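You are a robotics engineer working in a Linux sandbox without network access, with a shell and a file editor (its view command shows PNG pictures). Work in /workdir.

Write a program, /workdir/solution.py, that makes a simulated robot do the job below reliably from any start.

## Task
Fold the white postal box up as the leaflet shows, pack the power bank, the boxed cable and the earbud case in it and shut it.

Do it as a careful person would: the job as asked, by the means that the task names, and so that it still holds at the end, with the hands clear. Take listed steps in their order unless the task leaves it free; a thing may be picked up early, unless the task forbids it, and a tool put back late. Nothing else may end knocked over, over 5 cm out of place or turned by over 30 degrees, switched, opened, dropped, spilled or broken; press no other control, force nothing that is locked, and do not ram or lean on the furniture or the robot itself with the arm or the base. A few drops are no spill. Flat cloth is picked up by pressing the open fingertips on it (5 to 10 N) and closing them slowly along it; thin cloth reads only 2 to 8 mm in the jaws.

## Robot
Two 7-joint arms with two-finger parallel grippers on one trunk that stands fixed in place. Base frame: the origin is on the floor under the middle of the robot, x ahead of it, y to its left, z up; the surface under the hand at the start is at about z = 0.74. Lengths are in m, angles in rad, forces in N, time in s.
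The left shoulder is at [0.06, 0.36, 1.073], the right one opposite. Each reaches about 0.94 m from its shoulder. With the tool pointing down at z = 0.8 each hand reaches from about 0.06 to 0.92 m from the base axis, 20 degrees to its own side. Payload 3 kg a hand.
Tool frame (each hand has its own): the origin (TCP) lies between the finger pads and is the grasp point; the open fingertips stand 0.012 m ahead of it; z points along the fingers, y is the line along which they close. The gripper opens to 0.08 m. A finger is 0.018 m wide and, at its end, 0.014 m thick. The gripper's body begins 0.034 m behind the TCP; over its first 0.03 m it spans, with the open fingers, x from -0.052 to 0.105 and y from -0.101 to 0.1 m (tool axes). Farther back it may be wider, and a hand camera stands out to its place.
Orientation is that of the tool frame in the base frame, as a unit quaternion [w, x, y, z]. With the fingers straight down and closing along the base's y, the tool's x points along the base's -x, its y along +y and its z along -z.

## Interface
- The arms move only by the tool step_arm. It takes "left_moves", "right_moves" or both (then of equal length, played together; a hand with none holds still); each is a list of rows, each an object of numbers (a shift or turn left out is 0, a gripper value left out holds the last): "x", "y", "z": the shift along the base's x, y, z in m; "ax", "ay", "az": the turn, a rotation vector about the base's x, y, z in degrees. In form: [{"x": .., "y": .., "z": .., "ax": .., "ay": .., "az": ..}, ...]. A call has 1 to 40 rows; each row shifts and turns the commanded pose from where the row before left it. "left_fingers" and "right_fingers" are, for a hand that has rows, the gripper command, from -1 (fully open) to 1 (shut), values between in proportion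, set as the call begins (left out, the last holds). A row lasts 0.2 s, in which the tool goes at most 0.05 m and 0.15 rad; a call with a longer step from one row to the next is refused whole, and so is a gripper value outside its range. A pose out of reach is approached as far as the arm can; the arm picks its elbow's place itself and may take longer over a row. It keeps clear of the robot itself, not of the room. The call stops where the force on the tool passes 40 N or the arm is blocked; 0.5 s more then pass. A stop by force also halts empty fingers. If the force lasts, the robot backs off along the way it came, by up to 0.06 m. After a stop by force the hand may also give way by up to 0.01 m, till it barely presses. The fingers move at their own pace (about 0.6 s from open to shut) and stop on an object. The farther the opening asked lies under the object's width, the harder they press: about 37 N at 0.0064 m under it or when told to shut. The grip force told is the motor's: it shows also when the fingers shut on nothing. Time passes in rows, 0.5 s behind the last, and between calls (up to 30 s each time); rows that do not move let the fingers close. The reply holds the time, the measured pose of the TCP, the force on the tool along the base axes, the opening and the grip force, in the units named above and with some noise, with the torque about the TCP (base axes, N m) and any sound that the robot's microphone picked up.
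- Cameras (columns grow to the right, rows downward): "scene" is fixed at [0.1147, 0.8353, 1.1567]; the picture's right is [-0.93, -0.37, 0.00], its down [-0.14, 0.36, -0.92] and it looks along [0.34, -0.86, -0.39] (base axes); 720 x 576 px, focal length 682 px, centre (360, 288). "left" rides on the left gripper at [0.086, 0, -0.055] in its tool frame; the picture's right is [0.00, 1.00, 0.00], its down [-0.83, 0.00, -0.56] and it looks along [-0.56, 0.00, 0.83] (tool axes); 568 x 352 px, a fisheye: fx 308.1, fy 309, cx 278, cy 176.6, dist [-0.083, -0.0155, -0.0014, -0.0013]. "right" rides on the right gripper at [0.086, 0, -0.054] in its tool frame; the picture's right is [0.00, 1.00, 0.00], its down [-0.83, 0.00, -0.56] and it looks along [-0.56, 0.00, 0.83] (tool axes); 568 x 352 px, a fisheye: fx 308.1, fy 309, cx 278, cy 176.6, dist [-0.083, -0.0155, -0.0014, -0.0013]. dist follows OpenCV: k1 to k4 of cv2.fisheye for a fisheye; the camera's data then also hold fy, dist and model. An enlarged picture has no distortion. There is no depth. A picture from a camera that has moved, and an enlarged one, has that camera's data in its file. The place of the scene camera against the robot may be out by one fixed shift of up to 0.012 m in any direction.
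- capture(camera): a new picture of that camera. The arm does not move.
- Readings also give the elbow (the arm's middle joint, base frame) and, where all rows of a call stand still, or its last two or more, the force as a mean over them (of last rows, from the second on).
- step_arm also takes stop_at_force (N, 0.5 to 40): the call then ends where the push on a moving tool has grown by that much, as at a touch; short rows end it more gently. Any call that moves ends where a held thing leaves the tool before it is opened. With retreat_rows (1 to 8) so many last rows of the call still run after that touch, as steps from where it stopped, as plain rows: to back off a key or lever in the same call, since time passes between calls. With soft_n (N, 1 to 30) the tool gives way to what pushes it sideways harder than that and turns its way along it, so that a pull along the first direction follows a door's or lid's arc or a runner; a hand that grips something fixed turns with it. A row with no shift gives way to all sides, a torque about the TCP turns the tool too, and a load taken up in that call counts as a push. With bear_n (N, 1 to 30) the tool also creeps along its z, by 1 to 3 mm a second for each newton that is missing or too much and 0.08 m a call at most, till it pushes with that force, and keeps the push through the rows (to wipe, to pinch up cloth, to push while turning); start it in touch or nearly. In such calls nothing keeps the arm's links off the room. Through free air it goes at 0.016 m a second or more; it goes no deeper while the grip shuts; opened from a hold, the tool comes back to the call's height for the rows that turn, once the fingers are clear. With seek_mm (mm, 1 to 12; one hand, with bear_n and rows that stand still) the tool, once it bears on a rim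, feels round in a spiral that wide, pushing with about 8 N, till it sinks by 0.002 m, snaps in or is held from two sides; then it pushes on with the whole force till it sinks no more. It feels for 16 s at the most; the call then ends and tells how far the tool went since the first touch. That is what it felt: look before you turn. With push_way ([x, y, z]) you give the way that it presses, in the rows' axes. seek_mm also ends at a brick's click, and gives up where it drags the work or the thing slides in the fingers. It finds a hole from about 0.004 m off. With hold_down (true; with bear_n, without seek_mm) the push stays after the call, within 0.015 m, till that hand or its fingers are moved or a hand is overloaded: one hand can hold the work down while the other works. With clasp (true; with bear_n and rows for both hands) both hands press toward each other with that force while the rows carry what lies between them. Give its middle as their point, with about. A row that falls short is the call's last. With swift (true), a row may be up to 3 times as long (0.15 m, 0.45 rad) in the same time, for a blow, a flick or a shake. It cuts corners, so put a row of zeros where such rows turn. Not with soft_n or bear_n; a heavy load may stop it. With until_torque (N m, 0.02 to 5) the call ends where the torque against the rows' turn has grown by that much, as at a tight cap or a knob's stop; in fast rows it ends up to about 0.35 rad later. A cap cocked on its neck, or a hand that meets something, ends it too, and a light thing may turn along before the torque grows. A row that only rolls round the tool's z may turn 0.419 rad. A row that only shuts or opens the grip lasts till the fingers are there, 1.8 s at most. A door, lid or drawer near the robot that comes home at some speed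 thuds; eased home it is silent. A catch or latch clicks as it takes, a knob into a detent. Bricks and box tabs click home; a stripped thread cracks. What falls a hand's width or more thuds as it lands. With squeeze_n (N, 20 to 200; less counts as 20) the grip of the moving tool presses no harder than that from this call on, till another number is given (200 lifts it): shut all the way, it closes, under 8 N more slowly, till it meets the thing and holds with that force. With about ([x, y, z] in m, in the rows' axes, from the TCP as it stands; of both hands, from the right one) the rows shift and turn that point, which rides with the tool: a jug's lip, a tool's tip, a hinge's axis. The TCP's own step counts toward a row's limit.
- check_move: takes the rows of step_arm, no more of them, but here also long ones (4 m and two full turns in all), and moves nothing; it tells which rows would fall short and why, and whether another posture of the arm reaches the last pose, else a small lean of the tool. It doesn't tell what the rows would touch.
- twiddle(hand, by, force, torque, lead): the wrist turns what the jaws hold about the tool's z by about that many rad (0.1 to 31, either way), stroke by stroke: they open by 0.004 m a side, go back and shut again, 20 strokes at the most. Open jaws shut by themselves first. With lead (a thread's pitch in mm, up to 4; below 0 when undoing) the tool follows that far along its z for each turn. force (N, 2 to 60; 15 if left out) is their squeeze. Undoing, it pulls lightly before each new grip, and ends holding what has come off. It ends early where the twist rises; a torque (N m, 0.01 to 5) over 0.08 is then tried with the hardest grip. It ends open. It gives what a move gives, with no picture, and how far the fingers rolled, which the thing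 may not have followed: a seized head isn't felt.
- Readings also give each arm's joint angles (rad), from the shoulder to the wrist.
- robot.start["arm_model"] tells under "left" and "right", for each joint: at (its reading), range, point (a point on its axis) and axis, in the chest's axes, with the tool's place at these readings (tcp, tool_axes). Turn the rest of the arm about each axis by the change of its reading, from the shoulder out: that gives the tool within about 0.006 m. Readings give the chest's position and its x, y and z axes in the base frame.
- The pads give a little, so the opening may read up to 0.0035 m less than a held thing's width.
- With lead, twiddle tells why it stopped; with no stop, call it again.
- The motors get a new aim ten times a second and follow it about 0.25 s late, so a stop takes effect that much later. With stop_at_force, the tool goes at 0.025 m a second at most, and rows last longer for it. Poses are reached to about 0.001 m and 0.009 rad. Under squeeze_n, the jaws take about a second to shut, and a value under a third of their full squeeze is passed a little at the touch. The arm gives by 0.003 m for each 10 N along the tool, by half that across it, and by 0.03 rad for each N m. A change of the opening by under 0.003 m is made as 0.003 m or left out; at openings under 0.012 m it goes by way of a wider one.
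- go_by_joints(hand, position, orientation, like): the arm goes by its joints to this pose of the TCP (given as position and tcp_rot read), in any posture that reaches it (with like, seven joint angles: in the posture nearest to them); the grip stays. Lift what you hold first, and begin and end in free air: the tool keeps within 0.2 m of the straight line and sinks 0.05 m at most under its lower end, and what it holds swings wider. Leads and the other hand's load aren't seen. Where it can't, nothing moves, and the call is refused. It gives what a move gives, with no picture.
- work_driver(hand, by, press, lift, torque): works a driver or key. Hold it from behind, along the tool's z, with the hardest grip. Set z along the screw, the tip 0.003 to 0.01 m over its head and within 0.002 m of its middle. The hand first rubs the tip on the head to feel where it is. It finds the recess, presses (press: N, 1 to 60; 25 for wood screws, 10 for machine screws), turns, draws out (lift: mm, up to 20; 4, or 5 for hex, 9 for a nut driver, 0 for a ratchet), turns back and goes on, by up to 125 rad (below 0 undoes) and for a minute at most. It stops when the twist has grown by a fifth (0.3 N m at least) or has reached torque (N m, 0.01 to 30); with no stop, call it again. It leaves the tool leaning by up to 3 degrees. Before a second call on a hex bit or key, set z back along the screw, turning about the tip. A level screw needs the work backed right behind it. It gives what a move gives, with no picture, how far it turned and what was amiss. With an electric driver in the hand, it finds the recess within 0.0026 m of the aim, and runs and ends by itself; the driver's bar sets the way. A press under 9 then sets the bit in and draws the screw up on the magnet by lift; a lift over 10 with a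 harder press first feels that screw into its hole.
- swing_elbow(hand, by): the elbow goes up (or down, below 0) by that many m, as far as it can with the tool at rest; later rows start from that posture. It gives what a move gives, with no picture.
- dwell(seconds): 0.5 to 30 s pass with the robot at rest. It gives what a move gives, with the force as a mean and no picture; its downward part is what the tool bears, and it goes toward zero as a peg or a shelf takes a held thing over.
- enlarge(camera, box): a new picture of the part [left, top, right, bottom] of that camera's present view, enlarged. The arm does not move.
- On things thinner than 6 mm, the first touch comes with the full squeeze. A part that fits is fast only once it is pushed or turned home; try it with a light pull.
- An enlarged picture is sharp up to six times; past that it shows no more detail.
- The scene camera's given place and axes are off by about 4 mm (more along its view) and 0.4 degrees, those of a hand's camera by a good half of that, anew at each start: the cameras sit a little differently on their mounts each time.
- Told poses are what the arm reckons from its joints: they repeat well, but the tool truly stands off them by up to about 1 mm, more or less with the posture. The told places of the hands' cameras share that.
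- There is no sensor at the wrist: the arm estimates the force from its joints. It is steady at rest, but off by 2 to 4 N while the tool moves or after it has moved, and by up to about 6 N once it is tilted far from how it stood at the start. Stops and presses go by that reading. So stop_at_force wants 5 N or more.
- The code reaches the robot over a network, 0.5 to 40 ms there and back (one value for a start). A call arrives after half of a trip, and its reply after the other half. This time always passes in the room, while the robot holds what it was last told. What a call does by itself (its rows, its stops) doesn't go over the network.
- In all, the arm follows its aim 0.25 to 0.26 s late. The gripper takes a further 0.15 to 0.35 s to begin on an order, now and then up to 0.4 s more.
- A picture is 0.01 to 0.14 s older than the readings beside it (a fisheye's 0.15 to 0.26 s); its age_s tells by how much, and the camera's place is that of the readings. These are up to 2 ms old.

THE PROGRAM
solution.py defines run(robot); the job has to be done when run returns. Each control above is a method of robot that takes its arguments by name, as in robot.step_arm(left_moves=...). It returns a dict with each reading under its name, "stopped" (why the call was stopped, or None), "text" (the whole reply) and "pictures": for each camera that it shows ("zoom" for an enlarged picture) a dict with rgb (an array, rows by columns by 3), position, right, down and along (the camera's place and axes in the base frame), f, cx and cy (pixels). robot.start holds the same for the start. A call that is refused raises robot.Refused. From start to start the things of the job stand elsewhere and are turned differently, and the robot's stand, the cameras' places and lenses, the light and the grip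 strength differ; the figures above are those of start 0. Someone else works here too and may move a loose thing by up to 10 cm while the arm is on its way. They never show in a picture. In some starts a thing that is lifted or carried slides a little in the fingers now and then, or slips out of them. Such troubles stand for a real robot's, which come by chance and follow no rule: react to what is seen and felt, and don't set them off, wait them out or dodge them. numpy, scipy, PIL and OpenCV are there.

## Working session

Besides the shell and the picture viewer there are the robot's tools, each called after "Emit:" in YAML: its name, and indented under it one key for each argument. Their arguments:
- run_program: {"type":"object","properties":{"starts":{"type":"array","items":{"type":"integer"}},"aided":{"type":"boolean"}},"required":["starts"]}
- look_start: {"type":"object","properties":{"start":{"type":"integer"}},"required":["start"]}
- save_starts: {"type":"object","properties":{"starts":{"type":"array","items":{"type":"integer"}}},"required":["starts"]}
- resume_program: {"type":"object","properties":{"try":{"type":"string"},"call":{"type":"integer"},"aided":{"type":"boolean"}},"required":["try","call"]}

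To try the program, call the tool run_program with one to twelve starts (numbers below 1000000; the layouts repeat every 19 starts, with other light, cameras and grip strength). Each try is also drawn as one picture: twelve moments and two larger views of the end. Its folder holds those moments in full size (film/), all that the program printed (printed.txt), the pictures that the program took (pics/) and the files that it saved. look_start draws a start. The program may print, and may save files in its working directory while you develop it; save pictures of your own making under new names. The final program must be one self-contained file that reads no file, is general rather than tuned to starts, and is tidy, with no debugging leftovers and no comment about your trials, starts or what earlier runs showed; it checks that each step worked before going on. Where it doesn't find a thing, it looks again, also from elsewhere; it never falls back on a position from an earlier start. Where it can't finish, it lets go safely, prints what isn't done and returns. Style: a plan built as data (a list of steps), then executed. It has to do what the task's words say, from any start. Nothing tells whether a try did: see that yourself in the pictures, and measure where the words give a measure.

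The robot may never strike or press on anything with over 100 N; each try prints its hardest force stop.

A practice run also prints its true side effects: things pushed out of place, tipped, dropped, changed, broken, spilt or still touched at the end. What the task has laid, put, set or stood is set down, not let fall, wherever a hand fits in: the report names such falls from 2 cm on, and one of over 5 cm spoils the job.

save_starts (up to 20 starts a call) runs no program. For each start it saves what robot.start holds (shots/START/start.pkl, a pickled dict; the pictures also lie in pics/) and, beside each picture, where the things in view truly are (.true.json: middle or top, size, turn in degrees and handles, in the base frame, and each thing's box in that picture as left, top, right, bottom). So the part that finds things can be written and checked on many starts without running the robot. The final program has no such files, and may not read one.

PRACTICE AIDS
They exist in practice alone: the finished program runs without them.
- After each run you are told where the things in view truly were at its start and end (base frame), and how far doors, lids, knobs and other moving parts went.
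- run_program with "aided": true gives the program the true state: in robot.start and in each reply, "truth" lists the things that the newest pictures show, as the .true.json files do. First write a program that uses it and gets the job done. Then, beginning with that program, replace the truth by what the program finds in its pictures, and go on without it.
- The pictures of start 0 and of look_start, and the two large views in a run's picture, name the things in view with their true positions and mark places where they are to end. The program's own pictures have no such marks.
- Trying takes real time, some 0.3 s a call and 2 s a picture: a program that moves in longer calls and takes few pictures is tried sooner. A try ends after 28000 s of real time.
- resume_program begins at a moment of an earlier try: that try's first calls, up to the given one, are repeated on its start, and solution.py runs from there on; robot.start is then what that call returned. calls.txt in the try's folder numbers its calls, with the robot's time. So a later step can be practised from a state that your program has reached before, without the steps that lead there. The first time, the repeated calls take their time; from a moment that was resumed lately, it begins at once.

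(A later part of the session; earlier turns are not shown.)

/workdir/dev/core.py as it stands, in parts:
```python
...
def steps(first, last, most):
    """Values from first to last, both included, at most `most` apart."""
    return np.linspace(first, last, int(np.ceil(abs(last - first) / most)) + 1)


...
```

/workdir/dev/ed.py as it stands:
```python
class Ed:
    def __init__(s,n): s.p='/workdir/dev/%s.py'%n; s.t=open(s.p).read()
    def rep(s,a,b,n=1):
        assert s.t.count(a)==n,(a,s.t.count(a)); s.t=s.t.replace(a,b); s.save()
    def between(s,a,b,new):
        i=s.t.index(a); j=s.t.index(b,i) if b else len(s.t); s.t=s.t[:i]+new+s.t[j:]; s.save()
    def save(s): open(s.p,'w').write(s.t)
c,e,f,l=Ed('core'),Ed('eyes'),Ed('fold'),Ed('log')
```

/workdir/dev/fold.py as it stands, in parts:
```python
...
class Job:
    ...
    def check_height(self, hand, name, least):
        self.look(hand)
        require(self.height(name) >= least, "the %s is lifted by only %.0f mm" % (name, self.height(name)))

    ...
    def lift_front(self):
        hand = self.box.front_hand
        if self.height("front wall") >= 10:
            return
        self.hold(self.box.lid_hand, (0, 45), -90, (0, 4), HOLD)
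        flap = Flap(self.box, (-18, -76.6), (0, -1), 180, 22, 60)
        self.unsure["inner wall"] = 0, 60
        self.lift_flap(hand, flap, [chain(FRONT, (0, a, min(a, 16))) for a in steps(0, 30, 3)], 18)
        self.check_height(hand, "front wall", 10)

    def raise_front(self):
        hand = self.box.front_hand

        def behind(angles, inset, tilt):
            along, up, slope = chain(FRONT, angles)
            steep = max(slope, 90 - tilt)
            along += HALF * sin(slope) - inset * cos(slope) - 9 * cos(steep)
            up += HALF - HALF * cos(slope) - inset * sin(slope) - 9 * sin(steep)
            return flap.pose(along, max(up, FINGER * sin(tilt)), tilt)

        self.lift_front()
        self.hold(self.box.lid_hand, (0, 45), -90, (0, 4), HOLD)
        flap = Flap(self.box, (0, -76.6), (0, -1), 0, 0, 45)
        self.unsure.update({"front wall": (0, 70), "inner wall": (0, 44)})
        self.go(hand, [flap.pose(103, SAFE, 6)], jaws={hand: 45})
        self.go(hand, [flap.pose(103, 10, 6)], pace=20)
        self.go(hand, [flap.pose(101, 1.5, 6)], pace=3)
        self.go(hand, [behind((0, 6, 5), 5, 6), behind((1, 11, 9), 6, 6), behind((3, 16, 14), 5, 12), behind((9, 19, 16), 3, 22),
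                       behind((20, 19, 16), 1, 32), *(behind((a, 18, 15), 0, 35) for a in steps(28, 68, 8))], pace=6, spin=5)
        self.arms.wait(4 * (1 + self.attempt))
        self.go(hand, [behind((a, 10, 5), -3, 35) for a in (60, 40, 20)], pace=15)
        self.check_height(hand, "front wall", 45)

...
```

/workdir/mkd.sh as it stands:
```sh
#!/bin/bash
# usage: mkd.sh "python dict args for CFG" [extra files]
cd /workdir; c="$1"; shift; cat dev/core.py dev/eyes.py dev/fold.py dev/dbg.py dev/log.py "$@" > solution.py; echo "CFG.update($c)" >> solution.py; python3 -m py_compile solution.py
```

```bash
cd /workdir && cat dev/dbg.py dev/log.py dev/x3.py dev/x4.py; cat tr.sh lg.sh res.sh; ls runs | tail -5
```

```text
# ---- debugging helpers
HIDE=[]
np.set_printoptions(precision=1, suppress=True, linewidth=200)
PIV={'inner wall':(0,-.1285),'wall top':(0,-.1216),'front wall':(0,-.0766),'right front ear':(.1247,-.0731),'left front ear':(-.1247,-.0731),'right lid wing':(.097,.1933),'left lid wing':(-.097,.1933),'right back ear':(.1247,.0731),'left back ear':(-.1247,.0731),'right side':(.1016,0),'left side':(-.1016,0),'lid':(0,.1216),'lid flap':(0,.2646),'back wall':(0,.0766)}
def true_frame(th):
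    A=[(0,0)];Bq=[th['white postal box']['centre'][:2]]
    for k,v in PIV.items():
        t=th.get('white postal box '+k)
        if t and t['pivot'][2]<0.7435: A.append(v);Bq.append(t['pivot'][:2])
    if len(A)<4: return Frame(*Bq[0],th['white postal box']['yaw'])
    A=np.array(A);Bq=np.array(Bq);a=A-A.mean(0);b=Bq-Bq.mean(0)
    yaw=np.degrees(np.arctan2((a[:,0]*b[:,1]-a[:,1]*b[:,0]).sum(),(a*b).sum()))
    return Frame(*(Bq.mean(0)-turn('z',yaw)[:2,:2]@A.mean(0)),yaw)
def peek(job,tag='',cams=('scene',)):
    T={}
    for c in cams:
        if c=='zoom':
            sc=job.robot.start['pictures']['scene'] if 'scene' in job.robot.start.get('pictures',{}) else job.robot.capture(camera='scene')['pictures']['scene']
            d=job.box.world([0,20,30])-sc['position']; z=d@sc['along']; u,v=sc['cx']+sc['f']*(d@sc['right'])/z, sc['cy']+sc['f']*(d@sc['down'])/z; w=sc['f']*0.2/z
            r=job.robot.enlarge(camera='scene',box=[max(0,int(u-w)),max(0,int(v-w*.8)),min(720,int(u+w)),min(576,int(v+w*.8))])
        else: r=job.robot.capture(camera=c)
        for t in r.get('truth',[]): T[t['name']]=t
    bx=T.get('white postal box')
    ab=lambda k:''.join(w[0] if i<len(k.split())-1 else w[:4] for i,w in enumerate(k.split()))
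    print('  ##',tag,'t=%.0f'%job.arms.last['clock'],bx and (job.box.local(bx['centre']),bx['yaw'],bx['tilt']),' '.join('%s=%.0f'%(ab(k[17:]),t['now']) for k,t in T.items() if 'now' in t and abs(t['now'])>1 and not any(w in k for w in HIDE)))
    return T
def tell(job,hand,tag=''):
    a=job.arms; tip=lambda p:job.box.local(p[0]+p[1][:,2]*0.012)
    print('   ',tag,hand[0],tip(a.pose(hand)),'err',tip(a.pose(hand))-tip(a.aim[hand]),'F',a.force(hand)@job.box.axes,'o=%.1f'%a.opening(hand),*[(k,v) for k,v in a.last.items() if 'sound' in k or 'hear' in k or 'micro' in k])
def resync(job,hands=HANDS,dz=0.03):
    a=job.arms; a.last=job.robot.step_arm(**{h+'_moves':[{'z':dz/3}]*3+[{}]*2 for h in hands})
    a.aim.update({h:a.pose(h) for h in hands})
def swiv(job):
    o=[]
    for h in HANDS:
        sg=1 if h=='left' else -1; sh=np.array([.06,.36*sg,1.073]); p,r=job.arms.pose(h); u=p-0.21*r[:,2]-sh; u/=np.linalg.norm(u)
        e=np.array(job.arms.last[h+'_elbow'])-sh; up=np.array([0,0,1.])-u*u[2]; up/=np.linalg.norm(up)
        o.append(round(float(np.degrees(np.arctan2(e@np.cross(up,u)*sg,e@up)))))
    return o
def pad(job,hand,flap,tag=''):
    a=job.arms; p0,r0=flap.pose(0,0); c=r0.T@(flap.box.world((*flap.hinge,0))-p0)
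    def at(p):
        q=flap.box.local(p[0]+p[1]@c); return np.array([(q[:2]-flap.hinge)@flap.out,q[2]])
    f=a.force(hand)@flap.box.axes; z=a.pose(hand)[1][:,2]@flap.box.axes
    print('   ',tag,'pad',at(a.pose(hand)),'cmd',at(a.aim[hand]),'tilt %.1f'%-np.degrees(np.arcsin(z[:2]@flap.out)),'F',np.array([f[:2]@flap.out,f[2]]),swiv(job))


# ---- debugging wrapper
import pickle as _pk
CFG=dict(first=0,last=99,truth=False,state=None)
_STEP=[0]; _OUT=[]; _pr=print
def print(*a,**k):
    if k: return _pr(*a,**k)
    _pr('[%d]'%_STEP[0],*[str(x).strip()[:110] for x in a]); log('   PRINT',*a)
_LOG=open('log.txt','w'); _REC=[]
def _name(k,m):
    k=k[17:]
    for w,s in (('right ',1),('left ',-1)):
        if k.startswith(w): return SIDES[s*m]+k[len(w):].replace('lid wing','wing')
    return k
def _short(k): return ''.join(w[0] for w in k.split()[:-1])+k.split()[-1][:4]
def log(*a): print(*a,file=_LOG,flush=True)
class Spy:
    def __init__(s,robot):
        s.r=robot; s.start=robot.start; s.Refused=robot.Refused; s.n=CFG.get('call',0); s.T={}; s.job=None; s.fresh={}
    def __getattr__(s,k):
        def f(**kw):
            cmd={h:s.job.arms.aim[h][0]+sum(np.array([m['x'],m['y'],m['z']]) for m in kw[h+'_moves']) for h in HANDS if h+'_moves' in kw}
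            if k=='go_by_joints': cmd={kw['hand']:np.array(kw['position'])}
            try: r=getattr(s.r,k)(**kw); s.n+=1
            except s.Refused as e: print('REFUSED',k,e); raise
            if k in('capture','enlarge'):
                for t in r.get('truth',[]): s.T[t['name']]=t; s.fresh[t['name']]=t
                if kw['camera']!='scene': s.pic=(s.n,kw['camera']); _REC.append(('pic',s.n,kw['camera'],r.get('truth'),{h:s.job.arms.pose(h) for h in HANDS}))
            else:
                s.fresh={}; b=s.job.box; o=[]
                for h in HANDS:
                    w,x,y,z=r[h+'_tcp_rot']; R=Rotation.from_quat([x,y,z,w]).as_matrix(); F=np.array(r[h+'_force'])@b.axes
                    if h+'_moves' in kw or kw.get('hand')==h or abs(F).max()>6:
                        o.append('%s%s %s F%s o%.0f'%('*'*(h+'_moves' in kw or kw.get('hand')==h),'L' if h==b.lid_hand else 'W',b.local(np.array(r[h+'_position'])+R[:,2]*.012),np.round(F).astype(int),1000*r[h+'_opening'])+(' d%s'%(1000*(r[h+'_position']-cmd[h])@b.axes) if h in cmd and abs(F).max()<4 and 1000*np.linalg.norm(r[h+'_position']-cmd[h])>1.5 else ''))
                log('%d t%.0f'%(s.n,r['clock']),k[:4],*o,(r['stopped'] or '')[11:75],r.get('heard',''),*['e%d j%.1f'%(100*abs(r[h+'_elbow'][1]),r[h+'_joint angles'][5]) for h in HANDS])
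                if r.get('heard'): print('    heard',r['heard'])
            return r
        return f
def true_state(j):
    T=j.robot.fresh
    if not T: return None
    if sum('postal box ' in k for k in T)<14 or 'white postal box' not in T: j.robot.capture(camera='scene')
    st={}
    if 'white postal box' in T:
        b=true_frame(T); st={'x':b.x,'y':b.y,'yaw':b.yaw}
    st.update({_name(k,j.box.mirror):t['now'] for k,t in T.items() if 'now' in t})
    return st
def compare(j,tag,before,moved=()):
    pic=j.robot.pic; tr=true_state(j); st=j.state
    if tr is None: _OUT.extend('%s=%.0f'%(_short(k),st[k]) for k in moved); return
    _REC.append(('look',*pic,moved,before,dict(st),tr)); _pk.dump(_REC,open('rec.pkl','wb'))
    e=np.array([*j.box.local([tr['x'],tr['y'],0])[:2]*-1,(st['yaw']-tr['yaw']+180)%360-180]) if 'x' in tr else None
    s=' '.join('%s=%.0f/%.0f'%(_short(k),st[k],tr[k]) for k in PANELS if k in tr and (k in moved or abs(st[k]-tr[k])>5))+''.join(' %s=%.0f/?'%(_short(k),st[k]) for k in moved if k not in tr)
    if tag[0]=='M' or e is None or abs(e[:2]).max()>3.5 or abs(e[2])>0.8: print(tag,pic[0],e,s)
    elif moved: _OUT.append(' '.join('%s=%.0f/%s'%(_short(k),st[k],'%.0f'%tr[k] if k in tr else '?') for k in moved if k==list(moved)[0] or 'ear' not in k.split()))
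    log('   LOOK',pic,e,s,'| x %.4f y %.4f yaw %.2f'%(st['x'],st['y'],st['yaw']))
    if CFG['truth']: st.update(tr)
_bel=Job.believe
def believe(j,guess,pictures):
    before=dict(guess); moved=dict(j.unsure); ok=False
    try: _bel(j,guess,pictures); ok=True
    finally:
        compare(j,('look' if ok else 'MISFIT')+(' x%d'%len(pictures))*(len(pictures)>1),before,moved); log('   AGREE',sum(p.agreement(j.state) for p in pictures)/len(pictures))
Job.believe=believe
_so=sticking_out
def sticking_out(*a):
    r=_so(*a); log('   STICK',r); return r
_fi=find_item
def find_item(state,picture,name,within,*a):
    r=_fi(state,picture,name,within,*a); t=_SPY.fresh.get(name)
    if r and t: log('   ITEM',name,1000*(r.middle-t['centre'][:2]),'%.0f doubt %.1f'%((r.angle-t['yaw']+90)%180-90,r.doubt))
    return r
def _save(job,n):
    _pk.dump({**{k:v for k,v in job.__dict__.items() if k not in('robot','arms')},'items':{k:tuple(v) for k,v in job.items.items()},'aim':job.arms.aim,'call':job.robot.n},open('st%d.pkl'%n,'wb'))
def run(robot):
    global _SPY
    _SPY=spy=Spy(robot); job=spy.job=Job(spy)
    if CFG['state']:
        import base64,zlib; d=_pk.loads(zlib.decompress(base64.b64decode(CFG['state'])))
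        job.arms.aim=d.pop('aim'); spy.n=d.pop('call'); job.__dict__.update(d); job.items={k:Place(*v) for k,v in job.items.items()}
    for number,(title,move,*arguments) in enumerate(PLAN):
        if not CFG['first']<=number<=CFG['last']: continue
        _STEP[0]=number; log('=====',number,title,'call',spy.n)
        _save(job,number)
        if not carry_out(job,getattr(Job,move.__name__),arguments):
            with suppress(Failed,robot.Refused): job.let_go()
            _pr(*_OUT); print('NOT DONE'); return
    _pr(*_OUT); print('END call',spy.n,'t=%.0f'%job.arms.last['clock'])
    _save(job,CFG['last']+1)

def angles(j,tag=''):
    T={}
    for cam in ('scene',j.box.lid_hand,j.box.front_hand):
        T.update({t['name'][17:]:t for t in j.robot.r.capture(camera=cam)['truth']})
        if all(k in T for k in ('front wall','wall top','inner wall','')): break
    g=lambda k:T[k]['now'] if k in T else np.nan
    w,l,f=g('front wall'),g('wall top'),g('inner wall'); a=j.arms; h=j.box.front_hand
    y0=j.box.local(T['front wall']['pivot'])[1] if 'front wall' in T else np.nan
    o=np.array([y0-45*cos(w)-6.9*cos(w+l),1.4+45*sin(w)+6.9*sin(w+l)]); e=o+46.5*np.array([-cos(w+l+f),sin(w+l+f)])
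    p,r=a.pose(h); ts=[j.box.local(p+r[:,2]*.012+s*r[:,1]*a.opening(h)/2000)[1:] for s in(1,-1)]; ts.sort(key=lambda t:t[0])
    log('   TR %s w%.0f t%.0f i%.0f y0 %.1f'%(tag,w,l,f,y0),'c3',o.round(),'e',e.round(1),'out',ts[0].round(),'in',ts[1].round(),(a.force(h)@j.box.axes)[1:].round(),'ears %.0f %.0f'%(g('right front ear'),g('left front ear')))
_mv=Arms.move; TRACE=[]
def _move(a,*k,**kw):
    try: _mv(a,*k,**kw)
    finally:
        if TRACE and _SPY.job.box.front_hand in k[0]: angles(_SPY.job,str(_SPY.n))
Arms.move=_move
_s=Job.roll_front
def roll_front(j):
    TRACE.append(1)
    try: _s(j)
    finally: TRACE.clear()
Job.roll_front=roll_front
_lf=Job.lift_flap
def lift_flap(j,hand,flap,edges,push):
    if _STEP[0]==10: edges=[chain(FRONT,(0,0,a)) for a in steps(0,72,4)]
    _lf(j,hand,flap,edges,push)
Job.lift_flap=lift_flap
#!/bin/bash
cd /workdir; W=200 ./lg.sh $1 12 | grep " TR \|PRINT\|LOOK" | sed -E 's/ TR [0-9]+ //; s/y0.*\] \[([^]]*)\] ears.*/(\1)/; s/ PRINT (.{0,30}).*/\n<\1>/; s/ LOOK.*\] (.*) \|.*/{\1}\n/; s/\.//g' | tr '\n' ' ' | cut -c1-${2:-1500}; echo
#!/bin/bash
# usage: lg.sh RUN from to : log lines of plan steps from..to
d=/workdir/runs/$1; [ -d $d ] || d=$(ls -d /workdir/runs/$1* | tail -1); awk -v a=$2 -v b=${3:-$2} '/^=====/{on=($2>=a&&$2<=b)} on' $d/log.txt | sed -e 's/  */ /g; s/\[ /[/g; s/ step / /' | cut -c1-${W:-170}
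#!/bin/bash
# usage: res.sh RUN STEP "cfg" [extra]  -> builds solution.py resuming at plan step STEP of that run; prints the call
cd /workdir; d=runs/$1; [ -d $d ] || d=$(ls -d runs/$1* | tail -1); st=$2; c="$3"; shift 3; ./mkd.sh "first=$st,$c" "$@"
python3 - $d/st$st.pkl <<'P'
import sys,base64,zlib,pickle
b=open(sys.argv[1],'rb').read(); open('solution.py','a').write("CFG['state']=%r\n"%base64.b64encode(zlib.compress(b)).decode()); print(sys.argv[1],'call',pickle.loads(b)['call'])
P
111_start8
111_start9
112_start9
113_start1
113_start7
```

```bash
cd /workdir && ./tr.sh 113 | cut -c1-200 | head -90
```

```text
w17 t1 i30 (-0 -3) w-0 t5 i52 (-6 1) w41 t6 i67 (-6 1) w50 t13 i81 (-21 22) w22 t2 i45 (-1 -3)  <the arm stopped: stopped in ro> {fwall=21/22 iwall=46/44}   LOOK (336, 'right') [15 13 -03] | x 05056 y
```

```bash
cd /workdir && ./tr.sh 113_start1 4000; echo; ./tr.sh 113_start7 4000; echo; ./tr.sh 111_start8; ./tr.sh 111_start9; ./tr.sh 111_start4
```

```text
w19 t0 i28 (-0 0) w2 t5 i49 (-5 4) w50 t11 i81 (-4 -0) w59 t3 i47 (-17 20) w46 t2 i45 (-3 -1)  <the arm stopped: stopped in ro> {fwall=25/27 iwall=48/44}   LOOK (357, 'right') [05 -02 01] | x 05064 y -00409 yaw 175 w27 t1 i44 (1 0) w27 t1 i44 (-0 1) w77 t4 i53 (-3 -0) w87 t6 i62 (-3 2) w91 t9 i72 (-4 5) w91 t10 i78 (-3 4) w84 t9 i81 (0 2) w79 t10 i88 (1 4) w82 t10 i108 (-0 5) w85 t10 i120 (-1 6) w88 t9 i134 (-2 5) w90 t8 i138 (-2 2) w90 t9 i140 (2 0) w91 t12 i140 (2 0) w91 t12 i139 (2 -0) w91 t14 i139 (1 0) w91 t18 i138 (-1 13) w91 t19 i138 (-4 33) w91 t20 i137 (-1 5) w91 t22 i136 (1 6) w91 t24 i136 (-0 0) w91 t27 i135 (2 -0) w91 t34 i132 (0 1) w91 t40 i130 (1 1)  <the tabs haven't clicked home> {fwall=53/52 wtop=0/23 iwall=111/82}  {wtop=0/23 iwall=111/82}  w52 t23 i82 (-0 1) w52 t23 i82 (-2 -1) w79 t23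 i82 (-4 -1) w78 t23 i82 (-1 -1) w86 t23 i82 (-2 1) w73 t23 i82 (0 -1) w74 t26 i95 (-3 2) w80 t27 i103 (-4 4) w86 t29 i114 (2 2) w86 t30 i114 (0 2) w88 t29 i122 (1 2) w90 t30 i127 (1 2) w91 t36 i129 (1 1) w91 t41 i129 (0 0) w91 t48 i126 (1 -1) w91 t52 i123 (-1 10) w91 t53 i122 (-5 28) w91 t55 i122 (1 1) w91 t55 i122 (0 3) w91 t54 i122 (-0 -0) w91 t54 i122 (0 -1) w91 t60 i119 (0 3) w91 t60 i120 (-1 3)  <the tabs haven't clicked home> {fwall=55/52 wtop=0/32 iwall=111/83 nbear=-38/-33}  {wtop=0/32 iwall=111/83}  w52 t32 i82 (1 0) w52 t32 i82 (-2 -1) w81 t32 i82 (-5 -0) w81 t32 i82 (-1 -0) w86 t32 i82 (-3 2) w71 t32 i82 (0 -2) w76 t33 i88 (-2 2) w81 t36 i94 (-4 3) w85 t37 i105 (0 3) w86 t40 i107 (0 3) w88 t42 i114 (0 2) w90 t42 i121 (0 -0) w91 t45 i125 (0 -0) w91 t53 i123 (0 0) w91 t55 i122 (-0 0) w91 t57 i121 (-1 13) w90 t60 i118 (-3 30) w90 t62 i118 (1 3) w90 t63 i116 (1 5) w90 t60 i118 (-0 -1) w90 t60 i119 (1 0) w91 t60 i119 (0 -0) w90 t63 i117 (0 3) w90 t62 i117 (1 2)  <the tabs haven't clicked home> {fwall=55/52 wtop=0/35 iwall=115/82 nbear=-38/-33}  {wtop=0/35 iwall=115/82}  w52 t35 i82 (0 1) w52 t35 i82 (-2 -0) w81 t35 i82 (-4 -2) w81 t35 i82 (-1 -1) w87 t35 i82 (-2 2) w71 t35 i82 (1 -2) w76 t36 i84 (-2 2) w80 t39 i92 (-3 4) w85 t39 i103 (-2 1) w86 t43 i105 (0 2) w88 t46 i111 (-1 0) w90 t47 i120 (1 0) w91 t50 i124 (1 -0) w91 t56 i122 (-0 -0) w91 t57 i120 (1 -0) w91 t58 i120 (-2 10) w90 t64 i114 (-3 24) w90 t63 i116 (1 3) w90 t65 i114 (-1 7) w90 t63 i115 (0 -2) w90 t62 i118 (1 -1) w90 t61 i118 (1 -1) w90 t66 i114 (1 3) w90 t68 i112 (-1 5)  <the tabs haven't clicked home>  <NOT DONE> 


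w17 t1 i30 (-0 -3) w-0 t5 i52 (-6 1) w41 t6 i67 (-6 1) w50 t13 i81 (-21 22) w22 t2 i45 (-1 -3)  <the arm stopped: stopped in ro> {fwall=21/22 iwall=46/44}   LOOK (336, 'right') [15 13 -03] | x 05056 y 00232 yaw 17774 w22 t2 i44 (0 -2) w22 t2 i44 (-0 -3) w74 t5 i58 (-2 -2) w86 t6 i66 (-3 0) w91 t8 i73 (-2 1) w91 t10 i80 (-4 1) w84 t9 i82 (-2 0) w80 t9 i91 (-0 1) w82 t10 i112 (-0 3) w86 t10 i122 (-1 2) w89 t9 i134 (-0 1) w90 t8 i138 (-0 0) w90 t11 i139 (1 -2) w91 t14 i138 (1 -2) w91 t15 i138 (1 -2) w91 t18 i137 (0 -0) w91 t19 i137 (-2 16) w91 t20 i137 (-5 30) w91 t21 i137 (-0 2) w91 t23 i136 (-2 2) w91 t23 i136 (-1 -1) w91 t24 i136 (-0 -2) w91 t35 i132 (-1 -0) w91 t38 i131 (1 4)  <the tabs haven't clicked home> {fwall=52/52 wtop=0/22 iwall=97/82}  {wtop=0/22 iwall=97/82}  w52 t22 i82 (0 -1) w52 t22 i82 (-2 -1) w83 t22 i82 (-4 -3) w84 t22 i82 (-4 -2) w89 t22 i82 (-4 0) w77 t22 i82 (-2 -4) w84 t28 i109 (-6 -1) w84 t27 i104 (-3 0) w86 t29 i113 (0 1) w87 t30 i116 (2 -0) w89 t31 i122 (-0 -1) w90 t31 i131 (1 -3) w91 t38 i129 (-0 -2) w91 t50 i125 (-0 -2) w91 t53 i123 (-1 -2) w91 t55 i122 (-3 9) w91 t57 i121 (-5 27) w90 t60 i119 (2 -0) w90 t60 i119 (-0 0) w90 t58 i120 (0 -2) w91 t58 i120 (0 -2) w91 t58 i120 (-0 -2) w90 t61 i118 (-0 2) w90 t60 i119 (0 -0)  <the tabs haven't clicked home> {fwall=54/52 wtop=0/33 iwall=109/82}  {wtop=0/33 iwall=109/82}  w52 t33 i82 (0 -2) w52 t33 i82 (-2 -2) w80 t33 i82 (-4 -3) w80 t33 i82 (-3 -4) w87 t33 i82 (-5 -1) w72 t34 i83 (-1 -3) w75 t35 i88 (-2 -1) w81 t36 i95 (-2 2) w86 t41 i106 (-1 0) w88 t43 i112 (-1 -1) w90 t44 i121 (0 -3) w91 t46 i125 (2 -3) w91 t58 i122 (0 -1) w91 t58 i121 (-0 -0) w91 t58 i121 (-0 -0) w91 t59 i120 (-1 7) w91 t60 i120 (-5 27) w91 t60 i120 (1 -2) w91 t60 i120 (-0 0) w91 t60 i120 (0 -2) w91 t60 i119 (0 0) w91 t60 i119 (1 2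) w91 t60 i119 (0 -0)  <the tabs haven't clicked home> {fwall=53/52 wtop=0/33 iwall=108/82}  {wtop=0/33 iwall=108/82}  w52 t33 i82 (-0 -2) w52 t33 i82 (-1 -1) w80 t33 i82 (-4 -4) w81 t33 i82 (-3 -2) w88 t33 i82 (-4 -2) w71 t33 i82 (-2 -3) w76 t35 i88 (-3 -1) w81 t37 i95 (-3 1) w86 t41 i106 (-0 -1) w88 t43 i113 (-1 -0) w90 t44 i119 (-0 -1) w91 t46 i125 (-1 -1) w91 t55 i123 (-1 -1) w90 t57 i120 (1 -2) w91 t57 i120 (-2 6) w90 t61 i116 (-2 22) w90 t70 i108 (-4 33) w90 t70 i105 (-7 31) w90 t64 i114 (0 -3) w90 t62 i115 (0 -4) w90 t62 i117 (1 -2) w90 t75 i105 (-7 34) w90 t68 i112 (-1 3)  <the tabs haven't clicked home>  <NOT DONE> 


w30 t1 i23 (-1 1) w30 t1 i23 (-2 -1) w86 t3 i26 (-4 -1) w91 t12 i40 (-7 0) w92 t21 i43 (-10 5) w91 t36 i46 (-6 5) w76 t39 i51 (-1 6) w75 t60 i56 (1 6) w83 t74 i56 (-1 5) w88 t89 i54 (-0 3) w90 t97 i58 (-1 4) w90 t87 i73 (2 4) w90 t73 i97 (1 5) w90 t70 i110 (3 0) w90 t75 i106 (0 1) w90 t75 i106 (0 0) w90 t76 i104 (-4 26)  <heard click, click> w90 t80 i101 (-6 34) w90 t79 i100 (1 0) w90 t79 i100 (-0 -1)  <look 308 [09 52 -03] >  LOOK (308, 'right') [09 52 -03] | x 04669 y -00344 yaw 098 

w34 t1 i21 (-1 0) w34 t1 i21 (-0 1) w90 t3 i22 (-4 -0) w91 t13 i39 (-8 3) w91 t24 i43 (-7 6) w91 t37 i44 (-4 4) w82 t37 i46 (2 8) w80 t59 i52 (0 7) w89 t70 i51 (-1 6) w90 t92 i48 (-3 6) w90 t97 i57 (-2 6) w90 t88 i71 (2 6) w91 t74 i93 (2 5) w90 t72 i108 (1 4) w90 t77 i104 (1 2) w90 t76 i104 (1 3) w90 t77 i104 (-5 31)  <heard click, click> w90 t80 i101 (1 0)  <the arm stopped: stopped in ro> {wtop=0/79 fwall=91/? iwall=88/?}  {wtop=0/79 iwall=88/100}   <the arm stopped: stopped in ro>  <look x4 430 [-12 35 03] >  LOOK (430, 'right') [-12 35 03] | x 03776 y 00716 yaw 454 {wtop=0/79 iwall=88/100}  {wtop=0/79 iwall=88/100}  w90 t79 i100 (-0 0) w90 t79 i100 (-1 0) w90 t79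 i100 (-1 -0) w90 t79 i100 (-1 0) w90 t79 i100 (-1 1) w90 t79 i100 (-2 0) w90 t79 i100 (0 -1) w90 t79 i100 (-1 0) w90 t79 i100 (0 -0) w90 t79 i100 (-1 -0) w90 t79 i100 (-1 0) w90 t79 i100 (1 -1) w90 t79 i100 (1 -0) w90 t80 i101 (1 1) w90 t80 i101 (1 -0) w90 t80 i101 (1 -1) w90 t80 i100 (-0 6) w90 t80 i100 (-5 23) w90 t82 i98 (-9 37) w90 t83 i97 (-1 9)  <the arm stopped: stopped in ro> {fwall=90/89 wtop=0/82 iwall=84/97}  {wtop=0/82 iwall=84/97}  w89 t82 i97 (-1 1) w89 t82 i97 (-1 2) w89 t82 i97 (-1 0) w89 t82 i97 (-1 1) w89 t82 i97 (-1 1) w89 t82 i97 (-3 1) w89 t82 i96 (1 0) w89 t82 i96 (0 1) w89 t82 i96 (-0 -0) w89 t82 i96 (-0 0) w89 t82 i96 (-1 0) w89 t82 i96 (1 1) w89 t82 i96 (1 1) w90 t83 i98 (2 2) w90 t83 i98 (1 0) w90 t83 i98 (1 0) w90 t83 i98 (-5 24) w90 t83 i98 (0 1)  <the arm stopped: stopped in ro> {wtop

w32 t4 i21 (-2 1) w32 t4 i21 (0 1) w88 t5 i23 (-3 -0) w91 t15 i36 (-11 5) w92 t22 i41 (-10 7) w91 t37 i43 (-6 6) w80 t40 i47 (-0 7) w79 t63 i49 (-0 8) w86 t77 i47 (0 7) w88 t96 i43 (-2 7) w89 t97 i57 (-1 5) w89 t96 i62 (2 7) w91 t81 i81 (0 7) w91 t69 i109 (0 7) w90 t79 i101 (1 3)  <heard click, click> w90 t81 i99 (-1 5) w89 t81 i98 (-2 3) w89 t81 i98 (0 2) {fbear=-38/-29}  
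```

```bash
cd /workdir && for r in 108_start0 108_start14 111_start8 111_start4 111_start11 111_start9 109* 110*; do for d in runs/$r; do echo "== $d"; W=150 ./lg.sh $(basename $d) 10 11 | grep "LOOK\|PRINT" | sed 's/| x.*//' ; done; done 2>/dev/null | head -80
```

```text
== runs/108_start0
 LOOK (266, 'right') [0.8 -0.5 -0.3] fwall=34/32 iwall=16/19 fbear=-38/-26 nbear=-38/-32 
 PRINT heard click, click
 LOOK (294, 'right') [-0.7 1.2 -0. ] fbear=-38/-26 nbear=-38/-32 
== runs/108_start14
 LOOK (355, 'right') [0.4 0.8 -0.1] fwall=36/35 iwall=17/18 fbear=-38/-13 
 PRINT the arm stopped: stopped in row 3 (left hand): the force on the tool passed its limit at 40 N (the readings are from after the stop); the comma
 LOOK (385, 'right') [0.8 -0.7 0.3] fwall=46/50 wtop=0/6 iwall=31/18 nside=94/88 
 LOOK (394, 'right') [2.3 -0.1 0.5] wtop=0/6 iwall=31/18 nside=94/88 
 PRINT the arm stopped: stopped in row 4 (right hand): the force on the tool passed its limit at 46 N (the readings are from after the stop); the comm
 LOOK (436, 'right') [2.3 -0.3 0.6] fwall=93/90 wtop=0/79 iwall=132/100 
 LOOK (445, 'right') [-1.4 0. -0.4] wtop=0/79 iwall=132/100 fbear=-38/-13 
 PRINT heard click, click
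 LOOK (470, 'right') [0.4 1.7 0.1] fbear=-38/-13 
== runs/111_start8
 LOOK (244, 'right') [-1.3 0.1 0.1] fside=93/87 
 LOOK (271, 'right') [-0.6 -2.4 0.2] iwall=29/23 fside=93/87 
 LOOK (279, 'right') [-0.4 -1.4 0.2] fwall=33/30 iwall=20/23 fside=93/87 
== runs/111_start4
 LOOK (219, 'right') [-2.3 0. 0.5] fbear=-38/-29 
 LOOK (261, 'right') [-2.2 0.2 0.2] iwall=26/21 fbear=-38/-29 
 LOOK (269, 'right') [-1.7 1.5 0.6] fwall=23/32 iwall=41/21 fbear=-38/-29 
== runs/111_start11
 LOOK (215, 'right') [0.1 0.1 0. ] fside=93/87 fbear=-38/-32 
 LOOK (244, 'right') [0.2 -2.2 -0. ] iwall=11/6 fside=93/87 fbear=-38/-32 
 PRINT the front wall is lifted by only 9 mm
 LOOK (261, 'right') [0.5 0.1 -0.1] iwall=11/6 
 LOOK (268, 'right') [-0.1 0.2 -0.2] iwall=11/6 fside=93/87 
 LOOK (276, 'right') [-1.2 -1.8 0.2] iwall=11/6 fside=93/87 fbear=-38/-32 
 LOOK (290, 'right') [-1.1 -2.8 0.3] iwall=24/18 fside=93/87 fbear=-38/-32 
 PRINT the arm stopped: stopped in row 7 (right hand): the force on the tool passed its limit at 40 N (the readings are from after the stop); the comm
 LOOK (310, 'right') [1.2 0.6 0.1] fwall=1/0 iwall=16/18 
 LOOK (318, 'right') [0.1 0.3 -0.1] fside=93/87 
 LOOK (326, 'right') [-0.2 0.2 -0. ] fside=93/87 fbear=-38/-32 
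 LOOK (334, 'right') [-0.6 0.1 -0.1] fwall=33/36 iwall=31/19 fside=93/87 fbear=-38/-32 
== runs/111_start9
 LOOK (288, 'right') [-1.8 1.3 0.2] fside=94/87 
 LOOK (304, 'right') [-0.7 0.8 -0. ] iwall=12/11 fside=94/87 
 PRINT the front wall is lifted by only 10 mm
 LOOK (321, 'right') [-0.4 1.2 0. ] fside=94/87 
 LOOK (330, 'right') [-1.2 0.2 -0.1] fside=94/87 
 LOOK (339, 'right') [-1.6 0.5 0.2] fside=94/87 
 LOOK (351, 'right') [-0.7 -0.9 0. ] iwall=26/21 fside=94/87 
 LOOK (359, 'right') [-0.6 -0.5 0.2] fwall=30/34 iwall=36/21 fside=94/87 
== runs/109_start8
 PRINT the arm stopped: stopped in row 2 (right hand): the force on the tool passed its limit at 40 N (the readings are from after the stop); the comm
 PRINT NOT DONE
== runs/110_start14
 PRINT heard click, click
 LOOK (383, 'right') [0.7 2.2 -0. ] fbear=-38/-13 
 PRINT END call 384 t=576
```

```bash
cd /workdir && W=190 ./lg.sh 113_start7 12 | grep " TR " | tail -42 | sed 's/ears.*//' ; echo; W=190 ./lg.sh 111_start8 12 | grep " TR " | tail -12| sed 's/ears.*//'
```

```text
 TR 462 w87 t33 i82 y0 -76.6 c3 [-76. 52.] e [-32.5 35.2] out [-79. 31.] in [-44. 55.] [-5. -1.] 
 TR 463 w72 t34 i83 y0 -76.6 c3 [-89. 51.] e [-43. 43.8] out [-85. 36.] in [-59. 54.] [-1. -3.] 
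 TR 464 w75 t35 i88 y0 -76.6 c3 [-86. 51.] e [-41.7 36.9] out [-85. 28.] in [-58. 45.] [-2. -1.] 
 TR 465 w81 t36 i95 y0 -76.6 c3 [-81. 52.] e [-41.5 26.8] out [-81. 23.] in [-53. 37.] [-2. 2.] 
 TR 467 w86 t41 i106 y0 -75.6 c3 [-74. 52.] e [-46.3 14.8] out [-77. 19.] in [-49. 23.] [-1. 0.] 
 TR 468 w88 t43 i112 y0 -71.6 c3 [-69. 52.] e [-47.9 9.9] out [-77. 16.] in [-49. 11.] [-1. -1.] 
 TR 469 w90 t44 i121 y0 -74.6 c3 [-70. 51.] e [-57.4 6.7] out [-79. 15.] in [-57. 11.] [0. -3.] 
 TR 470 w91 t46 i125 y0 -76.6 c3 [-71. 51.] e [-64.3 5.2] out [-79. 15.] in [-63. 12.] [2. -3.] 
 TR 471 w91 t58 i122 y0 -75.6 c3 [-69. 50.] e [-69.1 3.5] out [-78. 15.] in [-68. 13.] [0. -1.] 
 TR 472 w91 t58 i121 y0 -76.6 c3 [-70. 50.] e [-70.2 3.4] out [-77. 16.] in [-68. 15.] [-0. -0.] 
 TR 473 w91 t58 i121 y0 -78.6 c3 [-72. 50.] e [-72.1 3.4] out [-79. 14.] in [-70. 14.] [-0. -0.] 
 TR 474 w91 t59 i120 y0 -77.6 c3 [-71. 50.] e [-71.2 3.4] out [-78. 7.] in [-69. 7.] [-1. 7.] 
 TR 475 w91 t60 i120 y0 -77.6 c3 [-71. 50.] e [-71.2 3.3] out [-78. 7.] in [-69. 7.] [-5. 27.] 
 TR 476 w91 t60 i120 y0 -77.7 c3 [-71. 50.] e [-71.2 3.3] out [-78. 7.] in [-69. 7.] [1. -2.] 
 TR 477 w91 t60 i120 y0 -76.7 c3 [-70. 50.] e [-70.3 3.3] out [-77. 7.] in [-68. 7.] [-0. 0.] 
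 TR 478 w91 t60 i120 y0 -76.6 c3 [-70. 50.] e [-70.2 3.3] out [-77. 14.] in [-68. 14.] [0. -2.] 
 TR 479 w91 t60 i119 y0 -80.6 c3 [-74. 50.] e [-74.2 3.3] out [-81. 16.] in [-72. 15.] [0. 0.] 
 TR 480 w91 t60 i119 y0 -79.7 c3 [-73. 50.] e [-73.2 3.2] out [-81. 7.] in [-72. 7.] [1. 2.] 
 TR 481 w91 t60 i119 y0 -78.7 c3 [-72. 50.] e [-72.2 3.3] out [-79. 7.] in [-70. 7.] [0. -0.] 
 TR 514 w52 t33 i82 y0 -78.2 c3 [-106. 44.] e [-60.8 54.1] out [-220. 58.] in [-163. 115.] [-0. -2.] 
 TR 515 w52 t33 i82 y0 -78.2 c3 [-106. 44.] e [-60.8 54.1] out [-142. 58.] in [-86. 115.] [-1. -1.] 
 TR 516 w80 t33 i82 y0 -77.2 c3 [-83. 52.] e [-37.7 40.4] out [-84. 32.] in [-27. 88.] [-4. -4.] 
 TR 517 w81 t33 i82 y0 -77.2 c3 [-81. 52.] e [-36.5 39.2] out [-82. 34.] in [-39. 76.] [-3. -2.] 
 TR 518 w88 t33 i82 y0 -77.2 c3 [-75. 52.] e [-32.2 33.9] out [-79. 31.] in [-44. 55.] [-4. -2.] 
 TR 519 w71 t33 i82 y0 -77.2 c3 [-90. 51.] e [-43.8 45.8] out [-87. 36.] in [-59. 55.] [-2. -3.] 
 TR 520 w76 t35 i88 y0 -77.2 c3 [-86. 51.] e [-42.1 36.3] out [-85. 28.] in [-59. 45.] [-3. -1.] 
 TR 521 w81 t37 i95 y0 -77.2 c3 [-81. 52.] e [-42.2 25.9] out [-81. 23.] in [-53. 37.] [-3. 1.] 
 TR 523 w86 t41 i106 y0 -75.2 c3 [-74. 52.] e [-46.4 14.2] out [-77. 18.] in [-49. 22.] [-0. -1.] 
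 TR 524 w88 t43 i113 y0 -72.2 c3 [-69. 52.] e [-49. 9.6] out [-77. 16.] in [-49. 11.] [-1. -0.] 
 TR 525 w90 t44 i119 y0 -75.2 c3 [-71. 51.] e [-57.2 7. ] out [-79. 15.] in [-57. 12.] [-0. -1.] 
 TR 526 w91 t46 i125 y0 -77.2 c3 [-72. 51.] e [-65.1 5.1] out [-80. 15.] in [-63. 12.] [-1. -1.] 
 TR 527 w91 t55 i123 y0 -77.3 c3 [-71. 50.] e [-69.8 3.8] out [-79. 15.] in [-68. 13.] [-1. -1.] 
 TR 528 w90 t57 i120 y0 -78.3 c3 [-72. 50.] e [-70. 3.7] out [-79. 15.] in [-68. 14.] [1. -2.] 
 TR 529 w91 t57 i120 y0 -77.3 c3 [-71. 50.] e [-69.3 3.6] out [-78. 7.] in [-67. 7.] [-2. 6.] 
 TR 530 w90 t61 i116 y0 -77.3 c3 [-71. 50.] e [-69.1 3.2] out [-78. 6.] in [-67. 6.] [-2. 22.] 
 TR 531 w90 t70 i108 y0 -77.3 c3 [-71. 49.] e [-68.7 2.4] out [-79. 5.] in [-67. 5.] [-4. 33.] 
 TR 532 w90 t70 i105 y0 -76.3 c3 [-70. 49.] e [-66.2 2.5] out [-78. 5.] in [-65. 6.] [-7. 31.] 
 TR 533 w90 t64 i114 y0 -75.3 c3 [-69. 49.] e [-67.5 2.9] out [-76. 6.] in [-65. 6.] [0. -3.] 
 TR 534 w90 t62 i115 y0 -76.2 c3 [-70. 50.] e [-68.2 3.1] out [-77. 13.] in [-66. 14.] [0. -4.] 
 TR 535 w90 t62 i117 y0 -81.2 c3 [-75. 50.] e [-74.2 3.1] out [-82. 14.] in [-72. 13.] [1. -2.] 
 TR 536 w90 t75 i105 y0 -80.2 c3 [-74. 48.] e [-73.1 1.7] out [-82. 6.] in [-71. 5.] [-7. 34.] 
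 TR 537 w90 t68 i112 y0 -79.3 c3 [-73. 49.] e [-72.7 2.5] out [-81. 6.] in [-71. 6.] [-1. 3.] 

 TR 295 w83 t74 i56 y0 -75.0 c3 [-74. 49.] e [-35.1 23.2] out [-82. 24.] in [-54. 38.] [-1. 5.] 
 TR 297 w88 t89 i54 y0 -77.0 c3 [-72. 47.] e [-42.9 10.5] out [-80. 20.] in [-51. 23.] [-0. 3.] 
 TR 298 w90 t97 i58 y0 -75.0 c3 [-68. 45.] e [-48.6 3.1] out [-79. 17.] in [-51. 12.] [-1. 4.] 
 TR 299 w90 t87 i73 y0 -79.0 c3 [-72. 47.] e [-56.1 2.9] out [-83. 17.] in [-58. 13.] [2. 4.] 
 TR 300 w90 t73 i97 y0 -79.0 c3 [-73. 48.] e [-64.6 2.7] out [-84. 17.] in [-65. 14.] [1. 5.] 
 TR 301 w90 t70 i110 y0 -77.0 c3 [-70. 49.] e [-70.6 2.2] out [-81. 16.] in [-70. 14.] [3. 0.] 
 TR 302 w90 t75 i106 y0 -79.0 c3 [-72. 48.] e [-72.7 1.7] out [-81. 15.] in [-71. 15.] [0. 1.] 
 TR 303 w90 t75 i106 y0 -78.1 c3 [-71. 48.] e [-71.7 1.7] out [-79. 14.] in [-70. 14.] [0. 0.] 
 TR 304 w90 t76 i104 y0 -78.1 c3 [-71. 48.] e [-71.6 1.5] out [-79. 14.] in [-70. 14.] [-4. 26.] 
 TR 305 w90 t80 i101 y0 -78.1 c3 [-71. 48.] e [-71.7 1.1] out [-80. 9.] in [-70. 9.] [-6. 34.] 
 TR 306 w90 t79 i100 y0 -77.1 c3 [-71. 48.] e [-69.5 1.3] out [-105. 10.] in [-44. 8.] [1. 0.] 
 TR 307 w90 t79 i100 y0 -77.1 c3 [-71. 48.] e [-69.5 1.3] out [-135. 170.] in [-135. 170.] [-0. -1.] 
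```

```bash
cd /workdir && cp dev/fold.py dev/fold_v8.py && cp dev/core.py dev/core_v8.py && cp dev/eyes.py dev/eyes_v8.py && python3 - <<'P'
exec(open('/workdir/dev/ed.py').read())
f.rep('for a in steps(0, 30, 3)], 18)','for a in steps(0, 27, 3)], 18)')
f.rep('self.check_height(hand, "front wall", 45)','self.check_height(hand, "front wall", 53)')
P
./mkd.sh "last=99"
```

```text
(no output)
```

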